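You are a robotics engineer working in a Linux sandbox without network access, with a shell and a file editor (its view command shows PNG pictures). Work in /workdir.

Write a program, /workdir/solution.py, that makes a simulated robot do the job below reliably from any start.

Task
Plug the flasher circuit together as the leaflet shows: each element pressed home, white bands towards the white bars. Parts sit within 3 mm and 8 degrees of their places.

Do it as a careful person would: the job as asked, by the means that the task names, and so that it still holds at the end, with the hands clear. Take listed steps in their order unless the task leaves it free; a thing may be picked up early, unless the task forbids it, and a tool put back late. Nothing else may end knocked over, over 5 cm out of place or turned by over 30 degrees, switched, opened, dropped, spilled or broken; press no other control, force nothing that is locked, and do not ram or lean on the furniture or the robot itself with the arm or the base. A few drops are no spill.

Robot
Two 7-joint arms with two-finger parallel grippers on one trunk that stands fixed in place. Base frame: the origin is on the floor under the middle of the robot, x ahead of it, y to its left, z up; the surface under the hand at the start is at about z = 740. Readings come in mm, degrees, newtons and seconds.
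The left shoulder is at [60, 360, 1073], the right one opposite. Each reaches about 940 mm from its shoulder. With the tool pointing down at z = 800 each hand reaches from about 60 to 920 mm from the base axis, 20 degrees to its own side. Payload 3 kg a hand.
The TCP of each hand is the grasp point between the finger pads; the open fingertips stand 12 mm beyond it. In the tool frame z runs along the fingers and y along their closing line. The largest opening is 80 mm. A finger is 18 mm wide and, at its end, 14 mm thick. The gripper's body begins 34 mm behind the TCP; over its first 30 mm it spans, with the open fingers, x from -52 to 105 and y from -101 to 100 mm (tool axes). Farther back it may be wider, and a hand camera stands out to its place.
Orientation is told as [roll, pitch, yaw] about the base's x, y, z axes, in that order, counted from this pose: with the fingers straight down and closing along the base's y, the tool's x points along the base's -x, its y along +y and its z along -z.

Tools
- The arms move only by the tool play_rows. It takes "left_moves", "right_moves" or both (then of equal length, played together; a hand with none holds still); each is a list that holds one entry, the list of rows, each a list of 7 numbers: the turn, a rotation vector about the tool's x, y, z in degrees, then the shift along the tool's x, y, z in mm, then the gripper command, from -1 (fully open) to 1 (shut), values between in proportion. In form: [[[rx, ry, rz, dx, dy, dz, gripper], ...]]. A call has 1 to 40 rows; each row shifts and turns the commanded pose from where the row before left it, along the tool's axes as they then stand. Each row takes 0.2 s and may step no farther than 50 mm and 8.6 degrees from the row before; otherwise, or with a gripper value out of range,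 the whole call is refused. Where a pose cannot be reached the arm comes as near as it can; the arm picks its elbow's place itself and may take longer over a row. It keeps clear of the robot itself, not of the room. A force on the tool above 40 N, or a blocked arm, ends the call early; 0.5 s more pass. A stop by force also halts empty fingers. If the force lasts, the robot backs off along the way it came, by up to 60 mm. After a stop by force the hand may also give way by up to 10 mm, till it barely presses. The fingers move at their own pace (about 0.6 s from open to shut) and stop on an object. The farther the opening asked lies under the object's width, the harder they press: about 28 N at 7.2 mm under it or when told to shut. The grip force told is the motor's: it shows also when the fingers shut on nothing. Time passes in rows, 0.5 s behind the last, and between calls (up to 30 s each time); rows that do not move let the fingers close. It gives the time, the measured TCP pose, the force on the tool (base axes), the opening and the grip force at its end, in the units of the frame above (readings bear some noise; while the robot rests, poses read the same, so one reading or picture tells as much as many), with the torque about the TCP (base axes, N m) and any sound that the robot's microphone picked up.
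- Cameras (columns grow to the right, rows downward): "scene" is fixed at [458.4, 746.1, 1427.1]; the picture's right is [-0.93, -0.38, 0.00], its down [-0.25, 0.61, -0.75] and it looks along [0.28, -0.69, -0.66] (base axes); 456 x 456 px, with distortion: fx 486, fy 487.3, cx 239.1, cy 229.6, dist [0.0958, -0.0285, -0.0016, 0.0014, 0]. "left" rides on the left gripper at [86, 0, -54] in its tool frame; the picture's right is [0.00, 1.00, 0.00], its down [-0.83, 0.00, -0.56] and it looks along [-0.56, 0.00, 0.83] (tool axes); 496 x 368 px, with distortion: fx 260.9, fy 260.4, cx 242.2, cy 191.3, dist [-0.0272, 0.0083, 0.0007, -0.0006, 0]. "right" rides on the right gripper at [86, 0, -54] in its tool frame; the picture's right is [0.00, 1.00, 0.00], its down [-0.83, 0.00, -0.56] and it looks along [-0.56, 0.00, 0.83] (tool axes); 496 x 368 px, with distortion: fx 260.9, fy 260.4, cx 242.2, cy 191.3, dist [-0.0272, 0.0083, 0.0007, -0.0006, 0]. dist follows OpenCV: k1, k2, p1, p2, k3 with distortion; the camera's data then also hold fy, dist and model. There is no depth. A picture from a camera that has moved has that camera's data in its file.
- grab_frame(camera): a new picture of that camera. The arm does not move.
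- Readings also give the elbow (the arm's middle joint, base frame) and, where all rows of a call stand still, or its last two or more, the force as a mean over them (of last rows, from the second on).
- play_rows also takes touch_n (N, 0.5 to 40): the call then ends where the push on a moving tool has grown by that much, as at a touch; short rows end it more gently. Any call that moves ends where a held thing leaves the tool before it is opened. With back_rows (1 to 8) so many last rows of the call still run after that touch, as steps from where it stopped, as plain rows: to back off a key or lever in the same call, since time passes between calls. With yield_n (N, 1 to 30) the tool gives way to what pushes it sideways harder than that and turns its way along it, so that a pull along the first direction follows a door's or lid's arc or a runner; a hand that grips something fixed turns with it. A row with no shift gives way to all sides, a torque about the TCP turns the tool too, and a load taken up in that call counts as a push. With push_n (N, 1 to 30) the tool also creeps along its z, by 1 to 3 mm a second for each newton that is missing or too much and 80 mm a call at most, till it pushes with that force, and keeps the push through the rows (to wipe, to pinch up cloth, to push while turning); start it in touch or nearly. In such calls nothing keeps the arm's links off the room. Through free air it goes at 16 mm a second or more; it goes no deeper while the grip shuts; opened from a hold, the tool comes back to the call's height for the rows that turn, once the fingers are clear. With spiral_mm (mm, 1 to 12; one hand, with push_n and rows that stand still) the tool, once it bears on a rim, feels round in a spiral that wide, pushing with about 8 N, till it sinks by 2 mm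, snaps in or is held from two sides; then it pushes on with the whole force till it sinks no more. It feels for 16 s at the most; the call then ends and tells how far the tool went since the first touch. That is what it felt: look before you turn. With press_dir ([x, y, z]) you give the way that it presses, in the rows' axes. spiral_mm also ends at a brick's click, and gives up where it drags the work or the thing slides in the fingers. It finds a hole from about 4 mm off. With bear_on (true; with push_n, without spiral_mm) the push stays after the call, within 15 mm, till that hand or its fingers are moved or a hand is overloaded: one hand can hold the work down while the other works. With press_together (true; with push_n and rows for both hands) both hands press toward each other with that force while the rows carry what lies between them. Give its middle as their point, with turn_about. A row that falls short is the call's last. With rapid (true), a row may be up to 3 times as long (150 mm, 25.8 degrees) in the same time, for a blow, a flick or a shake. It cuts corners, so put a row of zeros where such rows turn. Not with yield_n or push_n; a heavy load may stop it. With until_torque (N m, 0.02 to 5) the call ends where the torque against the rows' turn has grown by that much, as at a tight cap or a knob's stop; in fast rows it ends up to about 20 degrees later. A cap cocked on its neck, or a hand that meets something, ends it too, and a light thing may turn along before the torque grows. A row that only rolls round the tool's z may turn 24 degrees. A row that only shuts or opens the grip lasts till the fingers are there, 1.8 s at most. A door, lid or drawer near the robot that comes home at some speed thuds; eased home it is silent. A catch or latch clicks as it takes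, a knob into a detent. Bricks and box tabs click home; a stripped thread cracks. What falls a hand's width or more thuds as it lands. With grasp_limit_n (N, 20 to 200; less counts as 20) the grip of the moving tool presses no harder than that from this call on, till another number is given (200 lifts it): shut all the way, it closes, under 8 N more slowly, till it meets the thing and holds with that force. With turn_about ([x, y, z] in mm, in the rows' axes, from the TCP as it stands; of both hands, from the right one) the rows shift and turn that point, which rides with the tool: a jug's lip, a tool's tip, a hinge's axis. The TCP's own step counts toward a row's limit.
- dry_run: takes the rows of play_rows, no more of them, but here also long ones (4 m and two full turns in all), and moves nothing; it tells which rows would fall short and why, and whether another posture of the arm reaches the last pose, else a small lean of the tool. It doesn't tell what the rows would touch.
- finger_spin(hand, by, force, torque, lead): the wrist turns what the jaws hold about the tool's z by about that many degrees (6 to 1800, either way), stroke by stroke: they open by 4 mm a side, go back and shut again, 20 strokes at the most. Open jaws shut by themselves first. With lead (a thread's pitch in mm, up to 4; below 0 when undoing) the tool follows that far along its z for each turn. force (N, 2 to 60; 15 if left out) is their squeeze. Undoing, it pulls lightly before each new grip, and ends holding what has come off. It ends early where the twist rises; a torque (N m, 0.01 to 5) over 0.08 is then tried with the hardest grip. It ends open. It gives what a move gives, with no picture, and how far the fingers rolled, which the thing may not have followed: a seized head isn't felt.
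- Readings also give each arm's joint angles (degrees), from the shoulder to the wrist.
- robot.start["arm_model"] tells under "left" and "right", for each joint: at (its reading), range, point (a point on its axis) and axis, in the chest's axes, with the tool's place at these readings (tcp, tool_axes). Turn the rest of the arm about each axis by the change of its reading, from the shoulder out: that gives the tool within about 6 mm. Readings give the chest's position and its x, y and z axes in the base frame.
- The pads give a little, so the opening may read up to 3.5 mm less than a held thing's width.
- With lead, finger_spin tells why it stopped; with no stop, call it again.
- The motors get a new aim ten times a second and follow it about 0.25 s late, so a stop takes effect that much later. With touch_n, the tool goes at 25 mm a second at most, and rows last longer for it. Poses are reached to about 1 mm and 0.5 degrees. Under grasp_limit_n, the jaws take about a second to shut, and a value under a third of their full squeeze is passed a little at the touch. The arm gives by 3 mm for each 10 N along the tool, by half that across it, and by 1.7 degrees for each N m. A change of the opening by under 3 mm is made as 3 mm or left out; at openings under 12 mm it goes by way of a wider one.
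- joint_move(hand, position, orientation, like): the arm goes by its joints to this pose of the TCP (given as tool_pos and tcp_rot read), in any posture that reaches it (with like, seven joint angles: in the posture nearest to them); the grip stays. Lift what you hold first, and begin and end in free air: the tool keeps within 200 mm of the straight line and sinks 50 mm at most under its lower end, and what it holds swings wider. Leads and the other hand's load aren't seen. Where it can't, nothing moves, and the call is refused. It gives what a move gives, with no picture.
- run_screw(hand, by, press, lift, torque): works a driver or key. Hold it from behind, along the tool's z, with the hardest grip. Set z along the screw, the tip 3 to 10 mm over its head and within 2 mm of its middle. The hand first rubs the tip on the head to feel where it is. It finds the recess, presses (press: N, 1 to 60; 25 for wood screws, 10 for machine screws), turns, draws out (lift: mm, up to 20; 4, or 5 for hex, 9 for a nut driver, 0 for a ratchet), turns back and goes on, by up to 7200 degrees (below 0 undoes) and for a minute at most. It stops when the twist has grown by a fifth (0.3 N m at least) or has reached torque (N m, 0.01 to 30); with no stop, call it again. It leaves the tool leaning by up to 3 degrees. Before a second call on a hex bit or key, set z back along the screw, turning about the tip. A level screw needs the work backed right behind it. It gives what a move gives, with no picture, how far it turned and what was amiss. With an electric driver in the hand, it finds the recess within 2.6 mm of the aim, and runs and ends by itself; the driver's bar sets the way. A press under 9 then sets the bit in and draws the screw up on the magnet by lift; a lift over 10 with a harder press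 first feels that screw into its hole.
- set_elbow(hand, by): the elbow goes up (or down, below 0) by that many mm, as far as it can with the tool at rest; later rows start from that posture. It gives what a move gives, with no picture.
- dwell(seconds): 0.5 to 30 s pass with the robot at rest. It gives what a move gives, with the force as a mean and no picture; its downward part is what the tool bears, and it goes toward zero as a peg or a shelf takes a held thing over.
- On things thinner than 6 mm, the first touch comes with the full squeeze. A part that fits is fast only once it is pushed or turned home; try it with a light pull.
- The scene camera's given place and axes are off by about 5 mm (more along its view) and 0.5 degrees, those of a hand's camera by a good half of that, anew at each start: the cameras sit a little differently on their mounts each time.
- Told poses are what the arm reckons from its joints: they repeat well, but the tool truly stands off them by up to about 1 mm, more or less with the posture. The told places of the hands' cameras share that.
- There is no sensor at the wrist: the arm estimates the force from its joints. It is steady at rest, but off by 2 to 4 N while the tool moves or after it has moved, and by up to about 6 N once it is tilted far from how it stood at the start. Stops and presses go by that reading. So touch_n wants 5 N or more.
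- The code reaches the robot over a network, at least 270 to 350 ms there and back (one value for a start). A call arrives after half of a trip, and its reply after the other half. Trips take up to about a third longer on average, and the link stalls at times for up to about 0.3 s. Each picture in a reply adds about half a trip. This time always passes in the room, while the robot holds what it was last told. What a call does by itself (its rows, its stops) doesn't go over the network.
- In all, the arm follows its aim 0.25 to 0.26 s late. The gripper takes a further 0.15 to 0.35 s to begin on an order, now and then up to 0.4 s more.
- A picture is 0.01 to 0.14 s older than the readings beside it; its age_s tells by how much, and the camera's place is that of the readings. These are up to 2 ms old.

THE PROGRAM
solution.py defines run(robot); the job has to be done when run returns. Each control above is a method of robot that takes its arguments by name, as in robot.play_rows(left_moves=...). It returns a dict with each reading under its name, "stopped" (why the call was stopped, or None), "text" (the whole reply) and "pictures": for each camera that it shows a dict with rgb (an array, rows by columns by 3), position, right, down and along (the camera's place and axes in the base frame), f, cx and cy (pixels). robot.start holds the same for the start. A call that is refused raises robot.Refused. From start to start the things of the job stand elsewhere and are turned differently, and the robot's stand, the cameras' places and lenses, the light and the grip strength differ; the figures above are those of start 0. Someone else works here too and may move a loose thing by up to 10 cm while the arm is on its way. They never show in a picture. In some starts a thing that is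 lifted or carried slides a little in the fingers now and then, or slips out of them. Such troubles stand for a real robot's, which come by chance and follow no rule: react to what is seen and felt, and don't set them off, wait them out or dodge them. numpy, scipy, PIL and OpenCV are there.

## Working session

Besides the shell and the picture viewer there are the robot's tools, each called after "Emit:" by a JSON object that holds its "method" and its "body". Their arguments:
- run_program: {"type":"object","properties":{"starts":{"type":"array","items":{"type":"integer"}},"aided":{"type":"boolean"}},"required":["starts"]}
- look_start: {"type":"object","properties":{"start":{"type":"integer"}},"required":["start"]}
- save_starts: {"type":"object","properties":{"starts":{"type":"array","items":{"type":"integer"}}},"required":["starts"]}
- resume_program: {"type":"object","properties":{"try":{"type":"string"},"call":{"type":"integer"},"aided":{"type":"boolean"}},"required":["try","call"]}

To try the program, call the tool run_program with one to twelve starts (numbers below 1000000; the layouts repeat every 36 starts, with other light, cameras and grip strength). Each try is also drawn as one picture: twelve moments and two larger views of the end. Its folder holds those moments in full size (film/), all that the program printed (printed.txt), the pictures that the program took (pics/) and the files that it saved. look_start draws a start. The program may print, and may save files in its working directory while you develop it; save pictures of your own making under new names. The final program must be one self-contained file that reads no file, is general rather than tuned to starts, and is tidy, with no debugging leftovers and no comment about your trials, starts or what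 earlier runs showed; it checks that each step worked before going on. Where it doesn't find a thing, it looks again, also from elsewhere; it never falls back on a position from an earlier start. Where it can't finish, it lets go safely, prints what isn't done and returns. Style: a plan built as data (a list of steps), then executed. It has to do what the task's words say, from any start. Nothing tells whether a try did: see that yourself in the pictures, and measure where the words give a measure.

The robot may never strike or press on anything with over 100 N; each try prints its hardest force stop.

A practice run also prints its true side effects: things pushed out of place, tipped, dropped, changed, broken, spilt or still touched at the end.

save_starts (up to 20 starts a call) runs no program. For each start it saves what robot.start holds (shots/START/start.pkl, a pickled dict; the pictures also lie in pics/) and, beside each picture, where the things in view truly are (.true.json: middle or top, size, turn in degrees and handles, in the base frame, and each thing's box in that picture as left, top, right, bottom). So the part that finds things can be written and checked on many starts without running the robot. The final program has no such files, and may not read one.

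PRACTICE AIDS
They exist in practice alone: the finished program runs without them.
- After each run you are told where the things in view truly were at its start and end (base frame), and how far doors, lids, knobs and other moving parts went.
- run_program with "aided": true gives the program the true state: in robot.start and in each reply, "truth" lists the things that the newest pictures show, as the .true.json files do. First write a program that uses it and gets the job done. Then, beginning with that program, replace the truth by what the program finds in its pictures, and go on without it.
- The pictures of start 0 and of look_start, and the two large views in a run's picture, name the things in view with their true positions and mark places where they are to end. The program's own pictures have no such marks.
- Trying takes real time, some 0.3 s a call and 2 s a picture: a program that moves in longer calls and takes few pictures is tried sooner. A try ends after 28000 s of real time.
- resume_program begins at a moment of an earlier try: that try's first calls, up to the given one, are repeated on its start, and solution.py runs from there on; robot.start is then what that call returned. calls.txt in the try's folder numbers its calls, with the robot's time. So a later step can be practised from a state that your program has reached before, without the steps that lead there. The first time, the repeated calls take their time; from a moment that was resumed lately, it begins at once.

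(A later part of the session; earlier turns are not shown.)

```bash
cd /workdir; cat src/20_board.py src/30_sight.py; tail -n 12 src/15_kit.py; cat build.py dev.py exp1.py t_plan.py
```

```text
# ---------------------------------------------------------------- the board

def ring_kernel(step):
    r = step * np.hypot(*np.mgrid[-round(7 / step):round(7 / step) + 1, -round(7 / step):round(7 / step) + 1])
    ring, rest = (r > 2.6) & (r < 4.2), (r < 2) | ((r > 5) & (r < 6))
    return cv2.GaussianBlur(np.float32(ring / ring.sum() - rest / rest.sum()), (0, 0), 0.4 / step)


def flatten(view, plane, xs, ys):
    """How bright the view shows a grid on a plane (on a log scale), and where it shows it at all."""
    pixels = view.project(apply(plane, np.stack(np.meshgrid(xs, ys, [0.0], indexing="ij"), -1)[:, :, 0]))
    return np.log(sample(view.rgb.min(2).astype(np.float32), pixels) + 10), view.inside(pixels)


def find_board(views):
    """The board's pose to a few mm from its pattern of bright rings, or None."""
    plane, step = shift(0, 0, BOARD_TOP), 2.0
    xs, ys = np.arange(300, 1100, step), np.arange(-500, 500, step)
    spots = []
    for view in views:
        bright, seen = flatten(view, plane, xs, ys)
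        spots.append(np.clip(cv2.GaussianBlur(bright, (0, 0), 1.5) - cv2.GaussianBlur(bright, (0, 0), 3.5), -0.1, 0.2) * seen)
    best, margin = (0.12, None), 80
    for yaw in range(-12, 13, 2):
        cells = np.round(apply(turn(Z, yaw), SOCKETS)[:, :2] / step).astype(int) + margin
        votes = [sum(s[i:i - 2 * margin, j:j - 2 * margin] for i, j in cells) / len(cells) for s in spots]
        votes = cv2.GaussianBlur(sum(cv2.dilate(v, np.ones((5, 5))) for v in votes), (0, 0), 2)
        i, j = np.unravel_index(votes.argmax(), votes.shape)
        if votes[i, j] > best[0]:
            best = votes[i, j], shift(xs[i + margin], ys[j + margin], BOARD_TOP) @ turn(Z, yaw)
    return best[1]


def find_rings(view, board, reach=12.0):
    """Which of the board's sockets the view shows, and at which pixels."""
    step = 0.4
    xs, ys = np.arange(-112, 112, step), np.arange(-150, 150, step)
    bright, seen = flatten(view, board, xs, ys)
    score = cv2.filter2D(bright, -1, ring_kernel(step)) * cv2.erode(np.uint8(seen), np.ones((31, 31)))
    peak = (score == cv2.dilate(score, np.ones((15, 15)))) & (score > 0.4)
    i, j = np.nonzero(peak[1:-1, 1:-1])
    i, j = i + 1, j + 1
    if len(i) < 3:
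        return np.zeros(0, int), np.zeros((0, 2))
    offset = [0.5 * (a - b) / (a + b - 2 * score[i, j] - 1e-9)
              for a, b in ((score[i - 1, j], score[i + 1, j]), (score[i, j - 1], score[i, j + 1]))]
    found = np.c_[xs[i] + step * offset[0], ys[j] + step * offset[1]]
    shifts = (found[:, None] - SOCKETS[:, :2]).reshape(-1, 2)
    shifts = np.r_[shifts[norm(shifts) < reach], np.zeros((1, 2))]
    misses = norm(found[:, None, None] - SOCKETS[:, None, :2] - shifts).min(0)
    expected = SOCKETS[:, :2] + shifts[np.exp(-(misses / 3) ** 2).sum(0).argmax()]
    for limit in (3.5, 2.5, 1.5):
        distance = norm(found[:, None] - expected)
        which = np.flatnonzero(distance.min(0) < limit)
        points = found[distance.argmin(0)[which]]
        if len(which) >= 8:
            basis = np.c_[SOCKETS[:, :2], np.full(len(SOCKETS), 100.0)]
            expected += basis @ np.linalg.solve(basis[which].T @ basis[which] + 50 * np.eye(3), basis[which].T @ (points - expected[which]))
    return which, view.project(apply(board, np.c_[points, np.zeros(len(points))]))


def register(view, board, which, pixels, slack=(0.6, 0.15)):
    """The camera pose that puts the sockets on the rings seen, not far from the one expected."""
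    points, spread = apply(board, SOCKETS[which]), np.repeat(slack, 3)

    def misses(step):
        return np.r_[(view.project(points, view.camera @ nudge(step)) - pixels).ravel() / 0.15, step / spread]

    return view.camera @ nudge(least_squares(misses, np.zeros(6), loss="soft_l1").x)


def calibrate(shots, board):
    """From (hand, view) pairs of the board: its pose, and each hand's camera mount and offset."""
    seen = []
    for side, view in shots:
        which, pixels = find_rings(view, board)
        if len(which) >= 16:
            seen.append((SIDES.index(side), view.tool, register(view, board, which, pixels, (20, 3))))
    if min(sum(k == hand for k, _, _ in seen) for hand in (0, 1)) < 3:
        raise Trouble("too few clear pictures of the board")

    def unpack(x):
        return (board @ nudge(np.r_[x[:3], 0, 0, x[3]]), [MOUNT @ nudge(m) for m in x[4:16].reshape(2, 6)],
                x[16:].reshape(2, 3))

    def misses(x):
        better, mounts, offsets = unpack(x)
        steps = [difference(shift(offsets[k]) @ tool @ mounts[k], better @ inv(board) @ camera) for k, tool, camera in seen]
        return np.r_[(steps / np.repeat([0.25, 0.06], 3)).ravel(), x[2] / 1.0, x[4:16] / ([2, 2, 5, 0.5, 0.5, 0.5] * 2), x[16:] / 0.5]

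    better, mounts, offsets = unpack(least_squares(misses, np.zeros(22), loss="soft_l1").x)
    return better, dict(zip(SIDES, mounts)), dict(zip(SIDES, offsets))


# ---------------------------------------------------------------- colours
# Colours are told as they look under the light that shows the table as TONES["table"].

TONES = {"table": (200, 190, 170), "mat": (116, 128, 132), "board": (73, 104, 127)}
LOOKALIKES = {"rail": [TRANSISTOR], "cloth": [ORANGE, DIODE, LINK], "tray": [ORANGE, DIODE, FUSE, TRANSISTOR],
              "other": [LINK, FUSE, TRANSISTOR]}
GROUNDS = [*TONES, *LOOKALIKES]
GROUND_OF = np.array([GROUNDS.index(name if name in GROUNDS else "other") for name, _ in SURROUNDINGS] + [-1])
FIXED = np.array([shape for _, shape in SURROUNDINGS])


def tints(rgb):
    """Two numbers for the hue and its strength, and the log of the brightness."""
    r, g, b = np.moveaxis(np.asarray(rgb, np.float32), -1, 0)
    total = r + g + b
    return 0.707 * (r - b) / total, 0.408 * (2 * g - r - b) / total, np.log(total / 3)


def likeness(tint, colour, even):
    """How likely these tints are on an evenly lit surface of this colour, or else on a small body."""
    u, v, bright = tint
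    cu, cv, own = map(float, tints(colour))
    strength = float(np.hypot(cu, cv))
    du, dv = (cu / strength, cv / strength) if strength > 0.06 else (1.0, 0.0)
    grain = 0.35 * np.exp(-bright)
    along = grain + (0.003 + 0.06 * strength if even else 0.008 + 0.2 * strength)
    across = grain + (0.002 + 0.02 * strength if even else 0.002 + 0.045 * strength)
    far = (((u - cu) * du + (v - cv) * dv) / along) ** 2 + (((v - cv) * du - (u - cu) * dv) / across) ** 2
    lights = ((0.8, 0.0, 0.07), (0.2, -0.35, 0.35)) if even else ((0.6, -0.03, 0.16), (0.4, -0.65, 0.35))
    lit = sum(share / width * np.exp(-0.5 * ((bright - own - middle) / width) ** 2) for share, middle, width in lights)
    return lit / (along * across) * (1 + far / 6) ** -4


def grounds(origin, rays, board):
    """How far along each ray the fixed surroundings lie, and which of GROUNDS is seen there."""
    depth, index = cast(origin, rays, board @ FIXED)
    place = apply(inv(board), origin + rays * depth[..., None])
    ground = GROUND_OF[index]
    ground[(index < 0) | (place[..., 0] > 330) | ((ground == GROUNDS.index("board")) & (place[..., 2] < -0.5))] = GROUNDS.index("other")
    return depth, ground


def even_out(view, board):
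    """Gives the view a map of the light, as told by the table, the mat and the board."""
    pixels = np.stack(np.meshgrid(np.arange(3.5, view.size[0], 8), np.arange(3.5, view.size[1], 8)), -1)
    origin, rays = view.camera[:3, 3], view.rays(pixels)
    ground = grounds(origin, rays, board)[1]
    known = (ground < 3) & (cast(origin, rays, view.hands)[1] < 0)
    tones = np.array([TONES[name] for name in GROUNDS[:3]])[np.minimum(ground, 2)]
    ratio = np.log((sample(cv2.medianBlur(view.rgb, 5), pixels) + 4.0) / tones)
    light = overall = np.median(ratio[known], 0) if known.any() else np.zeros(3)
    for _ in range(2):
        off = ratio - light
        level = off.mean(-1, keepdims=True)
        weight = (known * np.where(ground == 2, 0.3, 1))[..., None] * np.exp(-((off - level) ** 2).sum(-1, keepdims=True) / 0.01 - (level / 0.6) ** 2)
        light = (cv2.GaussianBlur(ratio * weight, (0, 0), 3) + 0.01 * overall) / (cv2.GaussianBlur(weight, (0, 0), 3)[..., None] + 0.01)
    view.light = np.exp(light).astype(np.float32)


def colours_at(view, pixels, blur):
    soft = cv2.GaussianBlur(view.rgb.astype(np.float32), (0, 0), blur)
    return (sample(soft, pixels) + 4) / sample(view.light, (pixels - 3.5) / 8)


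def evidence(rgb, ground, kinds):
    """For each kind, from -1 to 1 per pixel: does it show that kind rather than what should be there?"""
    tint = tints(rgb)
    odds = {kind: likeness(tint, kind.colour, False) for kind in KINDS}
    plain = 400 * (1 + (tint[0] / 0.08) ** 2 + (tint[1] / 0.02) ** 2) ** -2
    behind = np.zeros_like(plain)
    for k, name in enumerate(GROUNDS):
        near = cv2.dilate(np.uint8(ground == k), np.ones((3, 3))) > 0
        if k < 3:
            expected = likeness([t[near] for t in tint], TONES[name], True) + plain[near] * (2.0 if name == "board" else 0.05)
        else:
            expected = sum(odds[kind][near] for kind in LOOKALIKES[name]) + (name != "rail") * (4 * plain[near] + 30)
        behind[near] = np.maximum(behind[near], expected)
    border = cv2.morphologyEx(np.uint8(ground), cv2.MORPH_GRADIENT, np.ones((3, 3))) > 0
    behind += 8 * plain * border
    all_kinds, out = sum(odds.values()), []
    for kind in kinds:
        others = 0.2 * np.maximum(all_kinds - odds[kind], 0) + 1
        out.append((odds[kind] - behind - others) / (odds[kind] + behind + others + odds[LINK] * kind.banded))
    return out


# ---------------------------------------------------------------- fitting an element to several views

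def cube_edges():
    """Per edge of the cube: its two corners and the faces (axis, sign) on its two sides."""
    edges = []
    for axis in range(3):
        i, j = (axis + 1) % 3, (axis + 2) % 3
        for si in (-1, 1):
            for sj in (-1, 1):
                ends = np.flatnonzero((CORNERS[:, i] == si) & (CORNERS[:, j] == sj))[::si * sj]
                edges.append([*ends, i, si, j, sj])
    return np.array(edges).T


EDGES = cube_edges()
CREDIBLE, CERTAIN = 0.5, 0.72


class Sight:
    """What several views show round one place, each redrawn as a small picture aimed at it."""
    SIZE = 112

    def __init__(self, views, kind, centre, radius, board, others):
        self.kind, self.board, n = kind, board, self.SIZE
        self.solids = np.r_[board @ FIXED, others]
        self.origins = np.array([view.camera[:3, 3] for view in views])
        self.hands = [view.hands for view in views]
        self.scale = 2 * radius / n
        grid = np.stack(np.meshgrid(np.arange(n), np.arange(n)), -1) - (n - 1) / 2
        lenses, maps, colours, self.weights = [], [], [], []
        for view, origin in zip(views, self.origins):
            distance, along = norm(centre - origin), unit(centre - origin)
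            right = unit(np.cross(view.camera[:3, 1], along))
            axes = np.array([right, np.cross(along, right), along])
            lenses.append(np.array([[1, 0, 0], [0, 1, 0], [0, 0, self.scale / distance]]) @ np.c_[axes, -axes @ origin])
            rays = unit(grid @ axes[:2] * self.scale + distance * along)
            pixels = view.project(origin + 100 * rays)
            grain = (centre - origin) @ view.camera[:3, 2] / view.focal[0]
            rgb = colours_at(view, pixels, max(0.5, 0.5 * self.scale / grain))
            depth, ground = grounds(origin, rays, board)
            other = cast(origin, rays, others)[0]
            ground[other < depth] = GROUNDS.index("other")
            hand = cast(origin, rays, view.hands)[0]
            ground[hand < 1e3] = GROUNDS.index("other")
            shown = view.inside(pixels) & (np.minimum(np.minimum(depth, other), hand) > distance - 25)
            shown = cv2.erode(np.float32(shown), np.ones((3, 3)))
            vote = evidence(rgb, ground, [kind])[0] * shown
            vote[(vote < 0) & (np.minimum(np.minimum(depth, other), hand) < distance)] *= 0.3
            maps.append(np.dstack([*self.flux(vote, grid), *self.edges(rgb, shown)]))
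            colours.append(np.dstack([rgb, shown]))
            self.weights.append(1 / (0.6 + grain))
        self.lenses, self.weights = np.float32(lenses), np.array(self.weights) / sum(self.weights)
        self.maps, self.colours = np.float32(np.vstack(maps)), np.float32(np.vstack(colours))
        self.whites = np.dstack([np.log(self.colours[..., :3].min(2) + 5), self.colours[..., 3]])
        self.offsets = np.float32((n - 1) / 2 + np.outer(np.arange(len(views)), [0, n]))

    @staticmethod
    def flux(vote, grid):
        """A field whose flow out of any outline is the sum of the votes inside it."""
        k = 2 * np.pi * np.stack(np.meshgrid(*[np.fft.fftfreq(len(vote))] * 2))
        waves = np.fft.fft2(vote) / (1e-9 + (k ** 2).sum(0))
        return np.fft.ifft2(-1j * k * waves).real + vote.mean() * np.moveaxis(grid, -1, 0) / 2

    def edges(self, rgb, shown):
        """Each edge's direction as a doubled angle, at a strength of up to 1."""
        soft = cv2.GaussianBlur(rgb, (0, 0), 0.6)
        gy, gx = np.gradient(soft, axis=(0, 1))
        xx, yy, xy = (gx * gx).mean(2), (gy * gy).mean(2), (gx * gy).mean(2)
        faint = 0.022 * self.scale * (cv2.blur(soft.mean(2), (7, 7)) + 25)
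        strength = shown / (cv2.dilate(xx + yy, np.ones((5, 5))) + faint ** 2)
        return (yy - xx) * strength, -2 * xy * strength

    def pixels(self, points):
        """Places in the stacked pictures, with the views as the first axis."""
        flat = np.float32(points).reshape(-1, 3)
        seen = flat @ self.lenses[:, :, :3].swapaxes(1, 2) + self.lenses[:, None, :, 3]
        limit = self.SIZE / 2 - 1
        spots = np.clip(seen[..., :2] / seen[..., 2:], -limit, limit) + self.offsets[:, None]
        return spots.reshape(-1, *points.shape[:-1], 2)

    def outline(self, poses):
        """Per pose: the votes inside the body's outline and the support of its edges."""
        corners = self.pixels(apply(poses, CORNERS * self.kind.half))
        start, end, i, si, j, sj = EDGES
        eye = np.einsum("vnk,nkj->vnj", self.origins[:, None] - poses[:, :3, 3], poses[:, :3, :3]) / self.kind.half
        left, right = np.float32(eye[..., i] * si > 1), np.float32(eye[..., j] * sj > 1)
        run = corners[:, :, end] - corners[:, :, start]
        steps = np.float32([0.1, 0.26, 0.42, 0.58, 0.74, 0.9])[:, None, None, None, None]
        seen = sample(self.maps, corners[:, :, start] + steps * run).mean(0)
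        dx, dy = run[..., 0], run[..., 1]
        votes = ((right - left) * (seen[..., 0] * dy - seen[..., 1] * dx)).sum(-1)
        support = (seen[..., 2] * (dx * dx - dy * dy) + seen[..., 3] * 2 * dx * dy) / (np.hypot(dx, dy) + 0.1)
        support = (support * (abs(left - right) + 0.7 * left * right)).sum(-1)
        length, width, height = self.kind.size
        return (self.weights @ votes * self.scale ** 2 / (1.4 * length * max(width, height)),
< truncated lines 278-411 >
...e], supports)[0][0] for p in spots]
    poses[:, 2, 3] = rng.choice(floors, count) + abs(poses[:, 2, :3]) @ kind.half + PIN * (np.arange(count) >= count / 2) * rng.random(count) ** 0.5
    if known is not None:
        poses[:count // herds] = jostle(np.tile(known, (count // herds, 1, 1)), (1, 2), rng)
    bodies, values = evolve(score, poses.reshape(herds, -1, 4, 4), zip(np.geomspace(3.5, 0.7, 10), np.geomspace(12, 2.5, 10)), 45, rng)
    rough = max((oriented(bodies[k], values[k]) for k in np.argsort(-values)[:3]), key=lambda part: part.score)
    sight = Sight(views, kind, rough.at, 22 + kind.half[0], board, others)
    bodies, values = evolve(score, rough.pose[None, None], zip(np.geomspace(1.5, 0.15, 9), np.geomspace(5, 0.6, 9)), 120, rng)
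    return oriented(bodies[0], values[0])


def refit(views, part, axes, slack, board, others):
    """The part as the views show it, shifted and turned along these axes by about the slack (mm and degrees)."""
    rng, frame = np.random.default_rng(0), pose(axes, part.at)
    sight = Sight(views, part.kind, part.at, 20 + part.kind.half[0] + max(slack[:3]), board, others)

    def moved(steps):
        out = np.tile(np.eye(4), (len(steps), 1, 1))
        out[:, :3, :3] = Rotation.from_rotvec(steps[:, 3:] * slack[3:], degrees=True).as_matrix()
        out[:, :3, 3] = steps[:, :3] * slack[:3]
        return frame @ out @ inv(frame) @ part.pose

    def vary(steps, spread, rng):
        return steps + spread * rng.uniform(0.3, 1.3, (len(steps), 1)) * rng.normal(size=steps.shape)

    steps, values = evolve(lambda steps: sight.score(moved(steps)) - 0.004 * (steps ** 2).sum(1),
                           rng.normal(size=(3, 300, 6)), np.geomspace(0.6, 0.03, 11), 70, rng, vary)
    best = moved(steps)[values.argmax()]
    flips = np.array([best @ turn(Z, flip) @ turn(X, roll) for flip in ((0, 180) if part.kind.banded else (0,))
                      for roll in range(0, 360, 90 if part.kind.size[1] == part.kind.size[2] else 180)])
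    marks = sight.details(flips)
    return replace(part, pose=best, score=values.max() + 0.3 * marks[0], margin=marks[0] - marks[1:].max())


def prospects(views, board, kinds, others):
    """Per kind: the places over the table where the views agree on its colour, best first."""
    step, heights = 3.0, (-16.0, 4.0)
    xs, ys = np.arange(-380, 250, step), np.arange(-520, 520, step)
    grid = apply(board, np.stack(np.meshgrid(xs, ys, heights, indexing="ij"), -1))
    votes, counts = np.zeros((*grid.shape[:3], len(kinds)), np.float32), np.zeros(grid.shape[:3], np.float32)
    for view in views:
        pixels = np.stack(np.meshgrid(np.arange(0.5, view.size[0], 2), np.arange(0.5, view.size[1], 2)), -1)
        origin, rays = view.camera[:3, 3], view.rays(pixels)
        depth, ground = grounds(origin, rays, board)
        blocked = cast(origin, rays, np.r_[view.hands, others])[0] < depth
        depth[cv2.dilate(np.uint8(blocked), np.ones((3, 3))) > 0] = 0
        vote = np.dstack(evidence(colours_at(view, pixels, 0.9), ground, kinds)).astype(np.float32)
        spots, distance = view.project(grid), norm(grid - origin)
        shown = view.inside(spots)
        cells = np.minimum(np.round((spots[shown] - 0.5) / 2).astype(int), np.array(depth.shape[::-1]) - 1)[:, ::-1]
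        weight = (depth[tuple(cells.T)] > distance[shown] - 5) * (250 / np.maximum(distance[shown], 200)) ** 2
        votes[shown] += weight[:, None] * (vote[tuple(cells.T)] + 1)
        counts[shown] += weight
    found = {}
    for k, kind in enumerate(kinds):
        share = cv2.GaussianBlur(votes[..., k] / (counts + 0.3), (0, 0), 1.5)
        best = share.max(2) * ((xs[:, None] < 172) | (abs(ys) > 205))
        i, j = np.nonzero((best == cv2.dilate(best, np.ones((11, 11)))) & (best > 0.15))
        order = np.argsort(-best[i, j])
        found[kind] = [(best[a, b], grid[a, b, share[a, b].argmax()]) for a, b in zip(i[order], j[order])]
    return found


def boxes_of(parts):
    return np.concatenate([np.zeros((0, 4, 4))] + [part.boxes for part in parts])


def search(views, board, wanted, known):
    """The wanted elements (a list of kinds) as far as the views show them apart from the known ones."""
    kinds = sorted(set(wanted), key=lambda kind: -norm(np.array(tints(kind.colour)[:2])) - kind.banded)
    hints, found = prospects(views, board, kinds, boxes_of(known)), []
    for kind in kinds:
        fits, count = [], wanted.count(kind)
        for strength, at in hints[kind][:count + 5]:
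            taken = known + found + [part for part in fits if part.score > CREDIBLE]
            if strength < 0.8 or sum(part.score > CERTAIN for part in fits) >= count:
                break
            nearby = boxes_of(part for part in known + found if norm(part.at - at) < 120)
            chosen = clear_views(views, at, np.r_[board @ FIXED, nearby])
            if len(chosen) >= 2 and all(norm((part.at - at)[:2]) > 15 for part in taken):
                fits.append(fit(chosen, kind, at, board, nearby))
        for part in sorted(fits, key=lambda part: -part.score):
            if count and part.score > CREDIBLE and all(norm(other.at - part.at) > 13 for other in known + found):
                found.append(part)
                count -= 1
    return found
# What stands round the board, in the board's frame (its origin is the middle of its top).
BOARD_TOP, TABLE, MAT = 770.0, -30.0, -24.0
SURROUNDINGS = [
    ("table", box((-430, 700), 1200, (-130, TABLE))),
    ("mat", box((-150, 170), 340, (-130, MAT))),
    ("board", box(98, 140, (-130, 0))),
    *[("rail", box((-126.5, 153.5), (y + d - 3, y + d + 3), (-60, -10))) for y in (-275, -200, 200, 275) for d in (-5.5, 5.5)],
    ("leaflet", shift(182, 0, TABLE) @ turn(Y, 25) @ box((0, 10), 209, (0, 325))),
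    ("leaflet", box((215, 330), 209, (TABLE, 30))),
    ("cloth", box((-150, 95), (368, 700), (TABLE, -2))),
    ("tray", box((-152, 133), (-620, -371), (TABLE, 42))),
]
import glob
open('/workdir/solution.py','w').write(''.join(open(f).read() for f in sorted(glob.glob('/workdir/src/*.py'))))
import glob,pickle,time,os,sys
for _f in sorted(glob.glob('/workdir/src/*.py')): exec(compile(open(_f).read(),_f,'exec'))
np.set_printoptions(precision=2,suppress=True,linewidth=200)
def dataset(s,tags=('over','cal','survey')):
    f=sorted(glob.glob(f'/workdir/runs/*_start{s}/data.pkl'))[-1]
    d=pickle.load(open(f,'rb'));st=d['start'];shots=[]
    for n in d['snaps'][:-1]:
        h=n['cam'];v=View(n['pic'])
        off=View(st['pictures'][h]).camera[:3,3]-(tool_pose(st[h+'_tool_pos'],st[h+'_tcp_rot'])@MOUNT)[:3,3]
        v.tool=shift(-off)@v.camera@inv(MOUNT);v.tag=n['tag'];v.side=h;shots.append((h,v))
    cf=f.replace('data.pkl','cal.pkl')
    if not os.path.exists(cf):
        B=find_board([v for h,v in shots[:2]])
        pickle.dump(calibrate([x for x in shots if x[1].tag!='survey'],B),open(cf,'wb'))
    B,M,A=pickle.load(open(cf,'rb'))
    for h,v in shots: v.tool=shift(A[h])@v.tool;v.camera=v.tool@M[h];v.hands=v.tool@fingers(80.)
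    return B,[v for h,v in shots if v.tag in tags],all_truth(d),st
def ortho(views,plane,xr,yr,k=2,grid=0,med=True):
    xs=np.arange(xr[1],xr[0],-1/k);ys=np.arange(yr[1],yr[0],-1/k)
    P=apply(plane,np.stack(np.meshgrid(xs,ys,[0.],indexing='ij'),-1)[:,:,0]);st=[]
    for v in views:
        px=v.project(P);im=sample(v.rgb,px,cv2.INTER_CUBIC).astype(np.float32);im[~v.inside(px)]=np.nan;st.append(im)
    import warnings;warnings.simplefilter('ignore')
    im=np.nan_to_num(np.nanmedian(st,0)).astype(np.uint8)[:,:,::-1].copy()
    if grid:
        o=im.copy()
        for x in range(int(np.ceil(xr[0]/grid))*grid,int(xr[1]),grid):
            u=int(round((xr[1]-x)*k));cv2.line(o,(0,u),(9999,u),(0,255,0),1)
        for y in range(int(np.ceil(yr[0]/grid))*grid,int(yr[1]),grid):
            u=int(round((yr[1]-y)*k));cv2.line(o,(u,0),(u,9999),(0,255,0),1)
        im=cv2.addWeighted(im,.8,o,.2,0)
        for x in range(int(np.ceil(xr[0]/grid))*grid,int(xr[1]),grid): cv2.putText(im,str(x),(0,int(round((xr[1]-x)*k))-1),0,.33,(0,0,255),1)
        for y in range(int(np.ceil(yr[0]/grid))*grid,int(yr[1]),grid): cv2.putText(im,str(y),(int(round((yr[1]-y)*k))+1,10),0,.33,(0,0,255),1)
    return im
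_C=np.array([[i,j,k] for i in(-1,1) for j in(-1,1) for k in(-1,1)],float)
_E=[(a,b) for a in range(8) for b in range(a) if abs(_C[a]-_C[b]).sum()==2]
def wire(v,boxes,centre=None,half=60,k=4,col=(0,255,0),rgb=None,text=None):
    "boxes: (pose, half sizes)"
    im=(v.rgb if rgb is None else rgb)[:,:,::-1]
    if centre is None: o=np.zeros(2);im=cv2.resize(im,None,fx=k,fy=k,interpolation=cv2.INTER_CUBIC)
    else:
        o=np.round(v.project(np.array(centre,float)))-half
        M=np.array([[k,0,-o[0]*k+(k-1)/2],[0,k,-o[1]*k+(k-1)/2]],float);im=cv2.warpAffine(np.ascontiguousarray(im),M,(int(2*half*k),int(2*half*k)),flags=cv2.INTER_CUBIC)
    raw=im.copy()
    for T in boxes:
        c=apply(inv(T),v.camera[:3,3]);h=np.ones(3)
        for a,b in _E:
            ax=[i for i in range(3) if _C[a][i]==_C[b][i]]
            if not any(c[i]*_C[a][i]>h[i] for i in ax): continue
            P=apply(T,np.linspace(_C[a]*h,_C[b]*h,12))
            if ((P-v.camera[:3,3])@v.camera[:3,2]).min()<10: continue
            p=(v.project(P)-o)*k+(k-1)/2
            cv2.polylines(im,[np.round(p*16).astype(np.int32)],False,col,1,cv2.LINE_AA,4)
    im=cv2.addWeighted(im,.55,raw,.45,0)[::-1,::-1].copy()
    if text: cv2.putText(im,text,(2,11),0,.4,(0,0,255),1)
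    return im
def bx(B,x,y,z):
    return B@shift(np.mean(x),np.mean(y),np.mean(z)),[abs(x[1]-x[0])/2,abs(y[1]-y[0])/2,abs(z[1]-z[0])/2]
from mont import mont
def best_views(V,p,n=4,border=25):
    c=[v for v in V if v.inside(v.project(p),border) and (v.project(p)[1]<270 or 150<v.project(p)[0]<340)]
    return sorted(c,key=lambda v:norm(v.camera[:3,3]-p))[:n]
STARTS=sorted(int(f.split('start')[1].split('/')[0]) for f in glob.glob('/workdir/runs/*/data.pkl'))
TN={'supply':'supply','fuse':'fuse','key':'key','diode':'diode','small':'yellow resistor','large':'orange resistor','red':'red lamp','green':'green lamp','capacitor':'capacitor','transistor':'transistor','link':'link'}
def kind_of(t):
    n=TN.get(t['name'].split()[0]);return next((k for k in KINDS if k.name==n),None)

def all_truth(d):
    out=[]
    for n in d['snaps'][::-1]+[d['start']]:
        for t in n['truth']:
            if kind_of(t) and not any(t['name']==o['name'] and norm(np.subtract(t['centre'],o['centre']))<20 for o in out): out.append(t)
    return out
from t_plan import *
def run(robot):
    s=int(os.getcwd().split('start')[-1]);pl,P=load(s);B=pl.board
    _,M,A=pickle.load(open(sorted(glob.glob(f'/workdir/runs/*_start{s}/cal.pkl'))[-1],'rb'))
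    arms=Arms(robot);arms.mounts,arms.offsets=M,A;t0=time.time();log=[]
    def solids(but=None): return np.r_[pl.fixed,boxes_of(o for o in P if o is not but)]
    def park(h):
        T=tool_pose((430,350 if h=='left' else -350,1000),(0,0,0));arms.travel(h,T,arms.chains[h].solve(T)[0][0],solids())
    def hover(h,T,q,shape,sol,back):
        for up in (0,20,40,60):
            H=shift(0,0,up)@back
            if clearance(H[None],shape,sol,12.)[0]>=10: break
        return H,arms.chains[h].follow(q[None],H[None])[0][0]
    for h in SIDES: park(h)
    for p in list(P):
      try:
        er=Errand(pl,p.kind,None,[o for o in P if o is not p]);cost,moves=er.route(p)
        if not moves: print('no route',p.kind.name);continue
        if not moves[0][1].grasp.rough: continue
        o=moves[0][1];h=o.side;park(OTHER[h]);T=o.pose@o.grasp.pose
        print(p.kind.name,apply(inv(B),p.at).round(),f'{cost:.1f}',desc(moves),'w',round(o.grasp.width,1),end=' | ')
        arms.grip(h,o.opening)
        arms.travel(h,*hover(h,T,o.q,gripper(o.opening),solids(),T@shift(0,0,-STROKE)),solids())
        v=arms.look(h);even_out(v,B);n=refit([v],p,np.eye(3),np.array([3,3,.3,.5,.5,5]),B,er.obstacles);log.append(('pre',v,p.kind.name,p.pose,n.pose))
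        print('refit',f'{n.score:.2f} m{n.margin:.2f}',(n.at-p.at).round(1),end=' | ')
        if n.score>.4: T=n.pose@o.grasp.pose;p.pose=n.pose
        st=arms.glide(h,T@shift(0,0,-STROKE),T,touch_n=8)
        print('short',difference(arms.tool(h),T)[:3].round(1),st and st[:60],end=' | ')
        g=arms.grip(h,0);F=arms.state[h+'_wrist_force']
        st=arms.glide(h,shift(0,0,STROKE)@T,pace=15);print('gap',g,F,'->',arms.gap(h),st,end=' ')
        v=arms.look(h);log.append(('held',v,p.kind.name,v.tool@inv(o.grasp.pose),v.tool@inv(o.grasp.pose)))
        if arms.gap(h)<4: print('LOST');arms.grip(h,40);P.remove(p);continue
        l=moves[1][1];T=l.pose@l.grasp.pose;ld=inv(l.grasp.pose)@p.kind.boxes
        arms.travel(h,*hover(h,T,l.q,gripper(g),solids(p),shift(0,0,STROKE)@T),solids(p),ld)
        print('->',arms.gap(h),end=' ')
        st=arms.glide(h,T,touch_n=7);print('lay short',round((arms.tool(h)-T)[2,3],1),arms.gap(h),end=' ')
        arms.grip(h,min(80,max(l.opening,arms.gap(h)+12)));arms.glide(h,arms.tool(h)@shift(0,0,-STROKE));p.pose=l.pose
        v=arms.look(h);log.append(('laid',v,p.kind.name,p.pose,p.pose))
        print('t',arms.state['time_s'],round(time.time()-t0))
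      except Trouble as e:
        print('TROUBLE',e);arms.grip(h,70);arms.glide(h,shift(0,0,50)@arms.tool(h))
    ims=[cv2.resize(wire(v,n@next(k for k in KINDS if k.name==nm).boxes,n[:3,3],int(260*45/max(60,(n[:3,3]-v.camera[:3,3])@v.camera[:3,2])),2),(160,160),interpolation=cv2.INTER_AREA) for tag,v,nm,a,n in log]
    mont(ims,f'/workdir/v/e{s}.png',9)
from dev import *
def load(s):
    B=pickle.load(open(sorted(glob.glob(f'/workdir/runs/*_start{s}/cal.pkl'))[-1],'rb'))[0];st=pickle.load(open(f'/workdir/shots/{s}/start.pkl','rb'))
    P=[Part(next(k for k in KINDS if k.name==n),T) for n,T in pickle.load(open(f'/workdir/parts{s}.pkl','rb'))]
    return Planner({h:Chain(st,h) for h in SIDES},B),P
def desc(moves):
    o=[]
    for n,m in moves:
        o.append(f'{m.side[0].upper()}'+(f'~{abs(m.grasp.pose[:3,1]).round(1)} f{m.grasp.flaw:.1f} t{tilt(m.pose@m.grasp.pose):.0f}' if m.grasp.rough else f'{m.grasp.family}') if n=='pick' else n+(f'{tilt(m.pose@m.grasp.pose):.0f}' if n=='plug' else ''))
    return ' '.join(o).replace(', ',',')
if __name__=='__main__':
  for s in map(int,sys.argv[1:]):
    pl,P=load(s);loose=list(P);out=[];t0=time.time();n={}
    for kind,x,y,yaw in LEAFLET:
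        place=shift(x,y,0)@turn(Z,yaw);c=[]
        for p in loose:
            if p.kind is kind: c.append((*Errand(pl,kind,place,[o for o in P if o is not p]).route(p),p))
        if not c: continue
        cost,moves,p=min(c,key=lambda x:x[0]);key='-'.join(m for m,_ in moves[1:]) or 'NONE';n[key]=n.get(key,0)+1
        if not moves or moves[0][1].grasp.rough or cost>9.5: out.append(f'{kind.name[:6]}{apply(inv(pl.board),p.at)[:2].round()} {cost:.1f} {desc(moves)}')
        loose.remove(p);p.pose=pl.seats(kind,place)[0]
    print(s,f'{time.time()-t0:.0f}s',n,' | '.join(out),flush=True)
```

```bash
cd /workdir; ls runs; cat runs/014_start31/printed.txt | cut -c1-220; sed -n 515,545p runs/014_start0/calls.txt | cut -c1-260
```

```text
002_start1
004_start0
005_start0
006_start0
007_start0
008_start0
009_start0
009_start2
009_start3
010_start0
010_start1
010_start2
010_start3
011_start10
011_start11
011_start13
011_start14
011_start15
011_start19
011_start25
011_start30
011_start31
011_start34
011_start4
011_start5
012_start1
012_start15
012_start31
013_start1
013_start15
013_start31
014_start0
014_start15
014_start31
link at [ -7. 250. -18.]: left (0, 90, 1) ['pick', 'lay'] t=86.2 w=402
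  before the pick: 1.06 0.55 [0.1 0.3 0.2 0.2 0.3 0.5]
  lay 7.1 t=131.4
  laid: 0.91 1.02 [-1.4  0.5  0.1 -0.3 -0.2 -0.2]
link at [-240.  -74.  -25.]: right (0, 105, -1) ['pick', 'pass', 'plug'] t=140.7 w=608
  before the pick: 0.68 0.95 [0.  0.3 0.7 0.1 1.  0.4]
  pass 3.0 t=159.1
  the right arm refused a move: it found no way there; nothing moved
  the right arm refused a move: it found no way there; nothing moved
  TROUBLE no clear way for the right arm
  laid: 0.38 0.80 [-0.   0.4 -0.9 -0.5 -0.4  0.4]
  examined the link: 0.55 0.58 [ 1.  1. -1. -0.  0.  0.]
link at [-239.  -74.  -25.]: right (0, 105, -1) ['pick', 'pass', 'plug'] t=184.6 w=791
  before the pick: 0.50 0.96 [-0.6  0.  -0.1  0.4  0.3 -0.1]
  pass 3.0 t=202.3
  in hand: 0.39 0.51 [ 0.9 -0.1  0.9 -0.  -2.   0.4]
  plug 0.4 t=223.9
  in hand: 0.65 0.37 [ 0.2 -0.   1.2  0.2  1.1  0.1]
  plug: rings 20 [-0.1  0.2 -0.1] from [-0.2 -0.  16. ] to [-0.6  0.1  0.7] snap 236.4 stopped in row 3 (left hand): it sank and bears again, or is held from two sides; the commanded pose is now the measured one
  seated: 0.64 -1.10 [ 1.2 -0.8 -2.  -0.7 -2.3  0.3]
link at [-130. -175.  -18.]: right (7,) ['pick', 'lay'] t=239.5 w=1063
  before the pick: 1.16 0.80 [-0.2 -0.5 -0.7  0.7 -0.6  0.5]
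  lay 7.8 t=257.0
  laid: 0.57 1.09 [ 0.6 -0.5  0.7 -0.6 -3.2  0.7]
  examined the link: 0.55 0.91 [ 1. -0.  0. -0. -2. -0.]
link at [-240.  -74.  -24.]: right (0, 255, 1) ['pick', 'pass', 'plug'] t=280.0 w=1218
  before the pick: 0.72 0.97 [ 0.2 -0.4  0.9  0.5  0.5  0.1]
  pass 2.7 t=291.4
  the right arm refused a move: it found no way there; nothing moved
  the right arm refused a move: it found no way there; nothing moved
  TROUBLE no clear way for the right arm
  laid: 0.33 0.88 [-0.8 -0.1 -0.9  0.7  0.9 -0.1]
  examined the link: 0.51 0.51 [-1. -1.  0.  0. -0. -0.]
link at [-241.  -74.  -25.]: left (0, 255, 1) ['pick', 'pass', 'plug'] t=317.7 w=1379
  before the pick: 0.57 0.93 [-0.1  0.1  0.1  0.6  0.  -0.3]
  pass 2.6 t=335.1
  in hand: 0.46 0.52 [ 0.1  0.   1.5 -0.1 -3.2  0.1]
  plug 0.1 t=356.7
  in hand: 0.44 0.24 [ 2.5  0.1 -1.   0.1 -1.6  0.2]
  plug: rings 19 [ 0.5 -0.3 -0.1] from [-0.  -0.4 15.7] to [-0.3  2.2 -1.8] snap 367.9 stopped in row 3 (right hand): it sank and bears again, or is held from two sides; the commanded pose is now the measured one
  seated: 0.43 -1.31 [ 1.9  0.1 -1.9 -1.9 -0.2 -1. ]
yellow resistor at [-97. 313. -15.]: left (0, 225, -1) ['pick', 'pass', 'plug'] t=370.8 w=1648
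  before the pick: 1.23 0.43 [ 0.  -0.2  0.1 -0.8  0.   0.7]
  pass 2.5 t=387.1
  in hand: 1.15 0.82 [-0.4  0.1 -0.7 -0.1  3.7 -0.7]
  plug 0.5 t=411.9
  in hand: 0.74 0.09 [ 1.6 -0.1 -2.1 -0.3  0.1  0. ]
  plug: rings 12 [ 0.4 -0.3 -0.1] from [ 0.   0.3 16. ] to [ 2.8 -0.2 -1. ] snap 426.5 stopped in row 3 (right hand): it sank and bears again, or is held from two sides; the commanded pose is now the measured one
  seated: 0.92 -0.85 [-0.7 -0.   0.  -3.5 -0.2 -0.9]
yellow resistor at [147. -68. -15.]: right (3,) ['pick', 'lay'] t=429.4 w=1962
  before the pick: 1.27 0.99 [ 0.2  0.1 -0.3 -0.8  0.5 -0.7]
  lay 7.5 t=448.7
  laid: 1.36 1.00 [-0.   0.3 -0.7 -0.6  0.1 -0.3]
yellow resistor at [-239.  -75.  -21.]: left (0, 120, -1) ['pick', 'pass', 'plug'] t=463.6 w=2115
  before the pick: 1.45 0.80 [-0.2  0.1  0.4 -0.1 -1.   0.6]
  pass 2.1 t=479.7
  in hand: 0.96 0.31 [ 1.5 -0.1 -0.1 -0.1  3.7  0.1]
  plug 0.1 t=501.1
  the right arm refused a move: it found no way there; nothing moved
  in hand: 0.73 -0.04 [ 1.5  0.1 -1.1 -0.2 -2.6  0.1]
  plug: rings 10 [ 0.3 -0.2 -0. ] from [-0.  0. 16.] to [-0.1 -0.3  0.3] snap 523.3 stopped in row 3 (right hand): it sank and bears again, or is held from two sides; the commanded pose is now the measured one
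  seated: 0.98 -0.83 [-0.7 -0.3  0.  -2.4  0.7 -0.6]
orange resistor at [147. 136. -15.]: left (0, 105, -1) ['pick', 'pass', 'plug'] t=526.2 w=2438
  before the pick: 1.20 0.24 [ 0.3  0.2 -0.2 -0.1 -0.3 -0.1]
  pass 4.5 t=542.7
  in hand: 0.95 0.47 [ 0.6  0.2  0.2  0.2 -3.3 -0.2]
  plug 2.0 t=564.3
  in hand: 0.76 0.01 [ 2.7 -0.3 -2.9 -0.3 -3.6  0.2]
  plug: rings 7 [ 0.6 -0.  -0.3] from [-0.5  0.1 16. ] to [ 0.1 -0.4 -2.1] snap 579.0 stopped in row 3 (right hand): it sank and bears again, or is held from two sides; the commanded pose is now the measured one
  seated: 0.52 -1.74 [-0.5 -0.7 -3.6 -3.3  2.4 -0.7]
orange resistor at [  27. -332.  -15.]: right (1,) ['pick', 'lay'] t=582.1 w=2709
  before the pick: 1.19 0.71 [-0.2  0.1  0.1  0.3  0.3  0.2]
  lay 7.4 t=596.4
  TROUBLE the right arm was stopped on its way: stopped (right hand): the held thing left the tool; the commanded pose is now the measured one
orange resistor at [-243.  -68.  -21.]: right (0, 240, 1) ['pick', 'pass', 'plug'] t=613.9 w=2832
  before the pick: 1.20 0.81 [ 0.5 -0.4  0.9 -0.   0.4  0.2]
  pass 2.1 t=630.5
  in hand: 0.67 0.24 [ 1.1 -0.2 -0.1  0.  -0.2 -0.1]
  plug 0.1 t=652.7
  in hand: 0.84 0.25 [ 0.9  0.1 -0.4  0.4  1.8  0.1]
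  plug: rings 13 [ 0.2 -0.1 -0.3] from [-0.2 -0.6 15.6] to [-0.9  0.2  0.5] snap 667.8 stopped in row 3 (left hand): it sank and bears again, or is held from two sides; the commanded pose is now the measured one
  seated: 0.85 -1.06 [-1.8  0.7 -1.9  3.   2.5 -1. ]
capacitor at [ 25. 306. -15.]: left (0, 105, -1) ['pick', 'pass', 'plug'] t=670.7 w=3087
  before the pick: 1.32 0.24 [ 0.8  0.  -0.5  0.8 -0.3  0.1]
  pass 2.6 t=684.7
  in hand: 0.92 0.58 [ 0.5  0.  -2.1 -0.2 -3.9  0.2]
  plug 0.1 t=707.5
  in hand: 0.55 0.08 [ 4.5  0.  -3.5 -0.2 -4.   0. ]
  plug: rings 13 [ 0.5 -0.1 -0.1] from [ 0.2  0.3 16.2] to [-0.2  3.  -3.2] snap 719.9 stopped in row 3 (right hand): it sank and bears again, or is held from two sides; the commanded pose is now the measured one
  seated: 0.43 -1.15 [ 1.5  0.7 -2.1  4.4 -0.3  1.1]
capacitor at [ 103. -171.  -15.]: right (2,) ['pick', 'lay'] t=722.8 w=3326
  before the pick: 1.17 0.69 [-0.4  0.1 -0.4 -0.1  0.9  0.5]
  lay 8.0 t=736.4
  laid: 1.23 0.50 [ 1.   0.7 -0.5 -0.1  0.6  0.4]
capacitor at [-240.  -74.  -22.]: right (0, 105, -1) ['pick', 'pass', 'plug'] t=745.9 w=3451
  before the pick: 1.34 0.24 [-0.7  0.3  0.8  0.6 -1.1 -0.5]
  pass 2.7 t=761.5
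  in hand: 0.76 0.59 [-2.5 -0.1 -0.4 -0.1 -5.6  0.2]
  plug 0.1 t=784.4
  in hand: 0.86 0.07 [ 0.1  0.2  0.4 -0.  -2.2 -0.4]
  plug: rings 6 [ 0.5 -0.1 -0.1] from [-0.2 -0.6 15.2] to [-0.4 -0.1  0.5] snap 796.1 stopped in row 3 (left hand): it sank and bears again, or is held from two sides; the commanded pose is now the measured one
  seated: 0.71 -0.75 [ 0.7  1.   0.4  3.6  0.1 -0.1]
transistor at [ 136. -264.   -0.]: right (1, 0, -1) ['pick', 'plug'] t=798.8 w=3733
  before the pick: 1.00 0.52 [-0.2 -0.8  0.1 -0.3 -0.5  7.3]
  plug 0.1 t=816.2
  in hand: 0.73 0.24 [ 0.9  0.2 -1.6  0.1  2.6 -0.3]
  plug: rings 9 [-0.7 -0.3  0.1] from [ 0.2 -0.1 15.7] to [-2.   0.3 -1. ] snap 834.1 stopped in row 3 (right hand): it sank and bears again, or is held from two sides; the commanded pose is now the measured one
  seated: 0.49 -0.75 [ 1.2 -0.3 -0.2 -4.8 -5.6 -0.4]
transistor at [ 87. 175. -15.]: left (0, 105, -1) ['pick', 'pass', 'plug'] t=837.0 w=3930
  before the pick: 0.98 0.39 [-3.1  0.2  1.6 -1.4  0.3 -0.2]
  pass 2.7 t=854.7
  the left arm refused a move: it found no way there; nothing moved
  in hand: 0.59 0.31 [-0.5 -0.7  1.2 -0.6 -3.7 -0.1]
  plug 0.1 t=883.3
  in hand: 0.56 0.06 [ 2.8  0.2  1.   0.4 -2.5  0. ]
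  plug: rings 4 [-1.  -0.7 -0.7] from [ 0.4 -0.  15.4] to [ 1.1 -0.6 -1.5] snap 900.8 stopped in row 3 (right hand): it sank and bears again, or is held from two sides; the commanded pose is now the measured one
  seated: 0.64 -0.79 [ 0.8  0.8 -0.7  3.6  1.5  3. ]
red lamp at [-114. -308.  -15.]: right (6,) ['pick', 'lay'] t=903.7 w=4290
  before the pick: 1.38 0.44 [ 0.5  0.3  3.7  0.1 -1.1  0.9]
  lay 7.8 t=917.8
  laid: 1.32 0.51 [ 2.   0.3 -0.5  1.1  0.4  0.9]
red lamp at [-240.  -73.  -21.]: right (0, 105, -1) ['pick', 'pass', 'plug'] t=927.8 w=4394
  before the pick: 1.47 0.45 [-0.1  0.1 -0.2 -0.1  0.4 -0.5]
  pass 2.7 t=941.4
  in hand: 0.88 0.29 [ 1.5  0.1  0.3 -0.  -1.5  0.8]
  plug 0.1 t=964.1
  in hand: 0.95 0.34 [ 1.7 -0.  -1.3 -0.4 -1.7 -0. ]
  plug: rings 9 [-0.7 -0.6  0.3] from [ 0.4 -0.1 15.3] to [-1.4  0.   0.2] snap 980.5 stopped in row 3 (left hand): it sank and bears again, or is held from two sides; the commanded pose is now the measured one
  seated: 1.08 -0.44 [-0.8  0.8  0.6  2.4  0.2 -0.9]
green lamp at [ 10. 163. -15.]: left (1,) ['pick', 'lay'] t=983.3 w=4688
  before the pick: 1.39 0.64 [ 1.9  0.4 -0.1  0.3 -0.5 -0.4]
  lay 7.4 t=1001.7
  laid: 1.49 0.72 [ 2.7  0.8 -1.3  0.4  3.   0.2]
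green lamp at [-239.  -72.  -22.]: left (0, 105, -1) ['pick', 'pass', 'plug'] t=1012.3 w=4819
  before the pick: 1.51 0.45 [ 0.2  0.1  1.1  0.1 -0.7  0.4]
  pass 2.7 t=1028.5
  in hand: 0.92 0.31 [ 0.4 -0.3  1.2 -0.7 -4.   0. ]
  plug 0.1 t=1051.2
  in hand: 0.86 0.24 [ 1.9  0.1  0.7  0.4  2.4 -0.1]
  plug: rings 2 [-0.7 -0.5 -0.5] from [-0.3 -0.2 15.6] to [ 1.7 -0.4  0.7] snap 1066.6 stopped in row 3 (right hand): it sank and bears again, or is held from two sides; the commanded pose is now the measured one
  seated: 1.03 -0.60 [ 0.8 -0.1 -1.  -3.6  1.1 -1.5]
key at [-136.  218.  -15.]: left (0, 90, -1) ['pick', 'lay'] t=1069.9 w=5128
  before the pick: 1.37 0.39 [-1.1  0.4  0.3 -0.4 -1.1  0.4]
  lay 7.0 t=1084.1
  laid: 1.42 0.50 [-0.4  0.2 -0.5  0.8 -1.2  0.2]
key at [-240.  -75.  -21.]: right (0, 135, 1) ['pick', 'pass', 'plug'] t=1092.2 w=5234
  before the pick: 1.23 1.19 [-0.3  0.5  0.1  0.5  0.5 -0.6]
  pass 2.1 t=1109.3
  in hand: 1.01 0.51 [-1.4 -0.5  1.  -0.4  4.9 -0.6]
  plug 0.1 t=1131.4
  in hand: 0.65 -0.25 [ 1.9  0.1 -0.4  0.3 -2.2 -0.1]
  plug: rings 6 [-0.3 -0.5  0.1] from [ 0.  -0.3 14.8] to [ 0.  -1.2 -0.4] snap 1150.7 stopped in row 3 (left hand): it sank and bears again, or is held from two sides; the commanded pose is now the measured one
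  seated: 0.70 -0.86 [ 1.4 -0.1  0.2  1.6 -0.4  0.3]
fuse at [  45. -207.   -1.]: left (0, 345, -1) ['pick', 'plug'] t=1153.8 w=5578
  before the pick: -0.32 0.39 [-4.3  4.   0.1  0.5  0.7 -9.9]
  TROUBLE the fuse does not lie as expected
  examined the fuse: -0.14 0.13 [-13.  25.   3. 114. -65.  -6.]
fuse at [   6. -159.  -12.]: right (0, 75, -1) ['pick', 'lay'] t=1177.9 w=5681
  before the pick: 1.01 0.96 [ 0.1  0.  -0.   1.2 -0.1  0.1]
  lay 7.3 t=1190.1
  laid: 0.61 0.57 [ 0.   0.3  0.1  0.3  0.5 -0.9]
  examined the fuse: 0.62 0.47 [-1.  0. -0. -0. -1.  0.]
fuse at [-241.  -74.  -21.]: right (0, 120, -1) ['pick', 'pass', 'plug'] t=1215.4 w=5846
  before the pick: 0.53 0.84 [ 1.1  0.1  0.1 -0.9  7.6 -1. ]
  pass 2.1 t=1230.0
  the right arm refused a move: it found no way there; nothing moved
  in hand: 0.13 0.10 [ 2.3  0.7 -0.8  1.   3.1 -0.2]
  lay 7.2 t=1243.8
  laid: 0.64 0.84 [-0.   0.8 -1.3  0.1  1.2 -0.6]
  examined the fuse: 0.74 0.68 [ 0.  0. -2. -0.  1.  0.]
fuse at [-238.  -74.  -21.]: right (0, 135, 1) ['pick', 'pass', 'plug'] t=1268.9 w=6111
  before the pick: 0.68 0.26 [-0.5 -0.2  0.4  0.2 -0.1 -0.2]
  pass 2.1 t=1282.4
  in hand: 0.45 0.27 [ 0.6 -0.1 -0.4 -0.  -3.   0.2]
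  plug 0.1 t=1303.4
  in hand: 0.45 0.12 [-0.3 -0.  -0.2  0.1  3.3  0.1]
  plug: rings 2 [-0.3 -0.7  0.2] from [-0.1 -0.6 15.5] to [-0.5 -0.   0.8] snap 1322.8 stopped in row 3 (left hand): it sank and bears again, or is held from two sides; the commanded pose is now the measured one
  seated: 0.84 -0.74 [-0.1  1.2  0.8  3.1  1.8 -0.2]
supply at [149. 234.  -7.]: left (0, 75, -1) ['pick', 'lay'] t=1325.5 w=6440
  before the pick: 0.38 -0.19 [-4.7  7.7  8.2 -0.7  1.6 -1.4]
  TROUBLE the supply does not lie as expected
  examined the supply: 1.30 0.60 [ -4.  18.  14. -41. -53.  22.]
supply at [165. 251. -10.]: left (0,) ['pick', 'lay'] t=1348.6 w=6547
  before the pick: 1.14 0.42 [ 0.6  0.6 -0.2  0.1  0.9 -0.8]
  lay 7.2 t=1361.1
  laid: 1.18 0.41 [ 0.3  0.5  0.2 -0.1 -0.2 -0.3]
supply at [-240.  -75.  -17.]: right (0, 120, -1) ['pick', 'pass', 'plug'] t=1371.1 w=6663
  before the pick: 1.48 0.20 [ 0.4  0.3  2.5 -0.4  0.3 -0.1]
  pass 2.3 t=1389.5
  the right arm refused a move: it found no way there; nothing moved
  in hand: 1.02 0.25 [-0.5 -0.   0.8  0.8 -0.4 -0.2]
  plug 0.1 t=1416.7
  in hand: 0.96 0.33 [ 0.1  0.2 -4.4  0.3 -2.6  0.1]
  plug: rings 1 [-0.1 -0.7  0.1] from [-0.   0.2 15.2] to [ 0.4 -0.   0.8] snap 1438.9 stopped in row 3 (left hand): it sank and bears again, or is held from two sides; the commanded pose is now the measured one
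  seated: 0.80 -0.26 [-0.9  0.1 -0.8 -1.4 -2.1 -0.5]
diode at [  93. -332.  -15.]: right (0, 105, 1) ['pick', 'pass', 'plug'] t=1441.5 w=7100
  before the pick: 1.25 0.55 [-0.1  0.3 -1.1  0.9  1.9  0.1]
  pass 4.5 t=1461.4
  in hand: 1.05 0.12 [ 2.3  0.1 -0.3 -0.6 -6.   0.2]
  lay 7.0 t=1470.7
  laid: 1.35 0.75 [-0.5 -0.   0.1 -0.4  0.3 -0.3]
diode at [-240.  -76.  -21.]: right (0, 120, -1) ['pick', 'pass', 'plug'] t=1484.2 w=7202
  before the pick: 1.39 0.25 [-0.   0.4  0.6  0.4  0.6 -0.3]
  pass 2.1 t=1499.8
  in hand: 0.96 0.24 [ 1.6  0.  -0.7  0.3 -0.2  0.2]
  plug 0.1 t=1519.8
  in hand: 0.89 0.14 [ 0.3 -0.2 -1.4 -0.5 -2.6  0. ]
  plug: rings 2 [-0.3 -0.4  0.2] from [ 0.5  0.1 15. ] to [-0.1 -0.4  0.2] snap 1539.3 stopped in row 3 (left hand): it sank and bears again, or is held from two sides; the commanded pose is now the measured one
  seated: 1.04 -0.41 [ 2.6  0.2  2.8  2.7 -5.6  0.8]
16 seated 7423.622493982315
515 1161.0 s joint_move
516 1162.3 s joint_move
517 1162.7 s grab_frame
518 1164.6 s play_rows
519 1165.8 s play_rows
520 1173.7 s play_rows
521 1175.1 s play_rows
522 1176.6 s play_rows
523 1177.1 s grab_frame
524 1179.8 s joint_move
525 1180.1 s grab_frame
526 1183.8 s play_rows
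527 1185.7 s play_rows
528 1187.6 s play_rows
529 1190.3 s joint_move
530 1192.9 s joint_move
531 1193.4 s grab_frame
532 1196.8 s joint_move
533 1197.2 s grab_frame
534 1200.4 s joint_move
535 1200.8 s grab_frame
536 1210.5 s joint_move
537 1210.9 s grab_frame
538 1213.9 s joint_move
539 1214.3 s grab_frame
540 1218.8 s joint_move
541 1219.2 s grab_frame
542 1221.8 s play_rows
543 1224.6 s joint_move
544 1225.0 s grab_frame
545 1226.7 s joint_move
```

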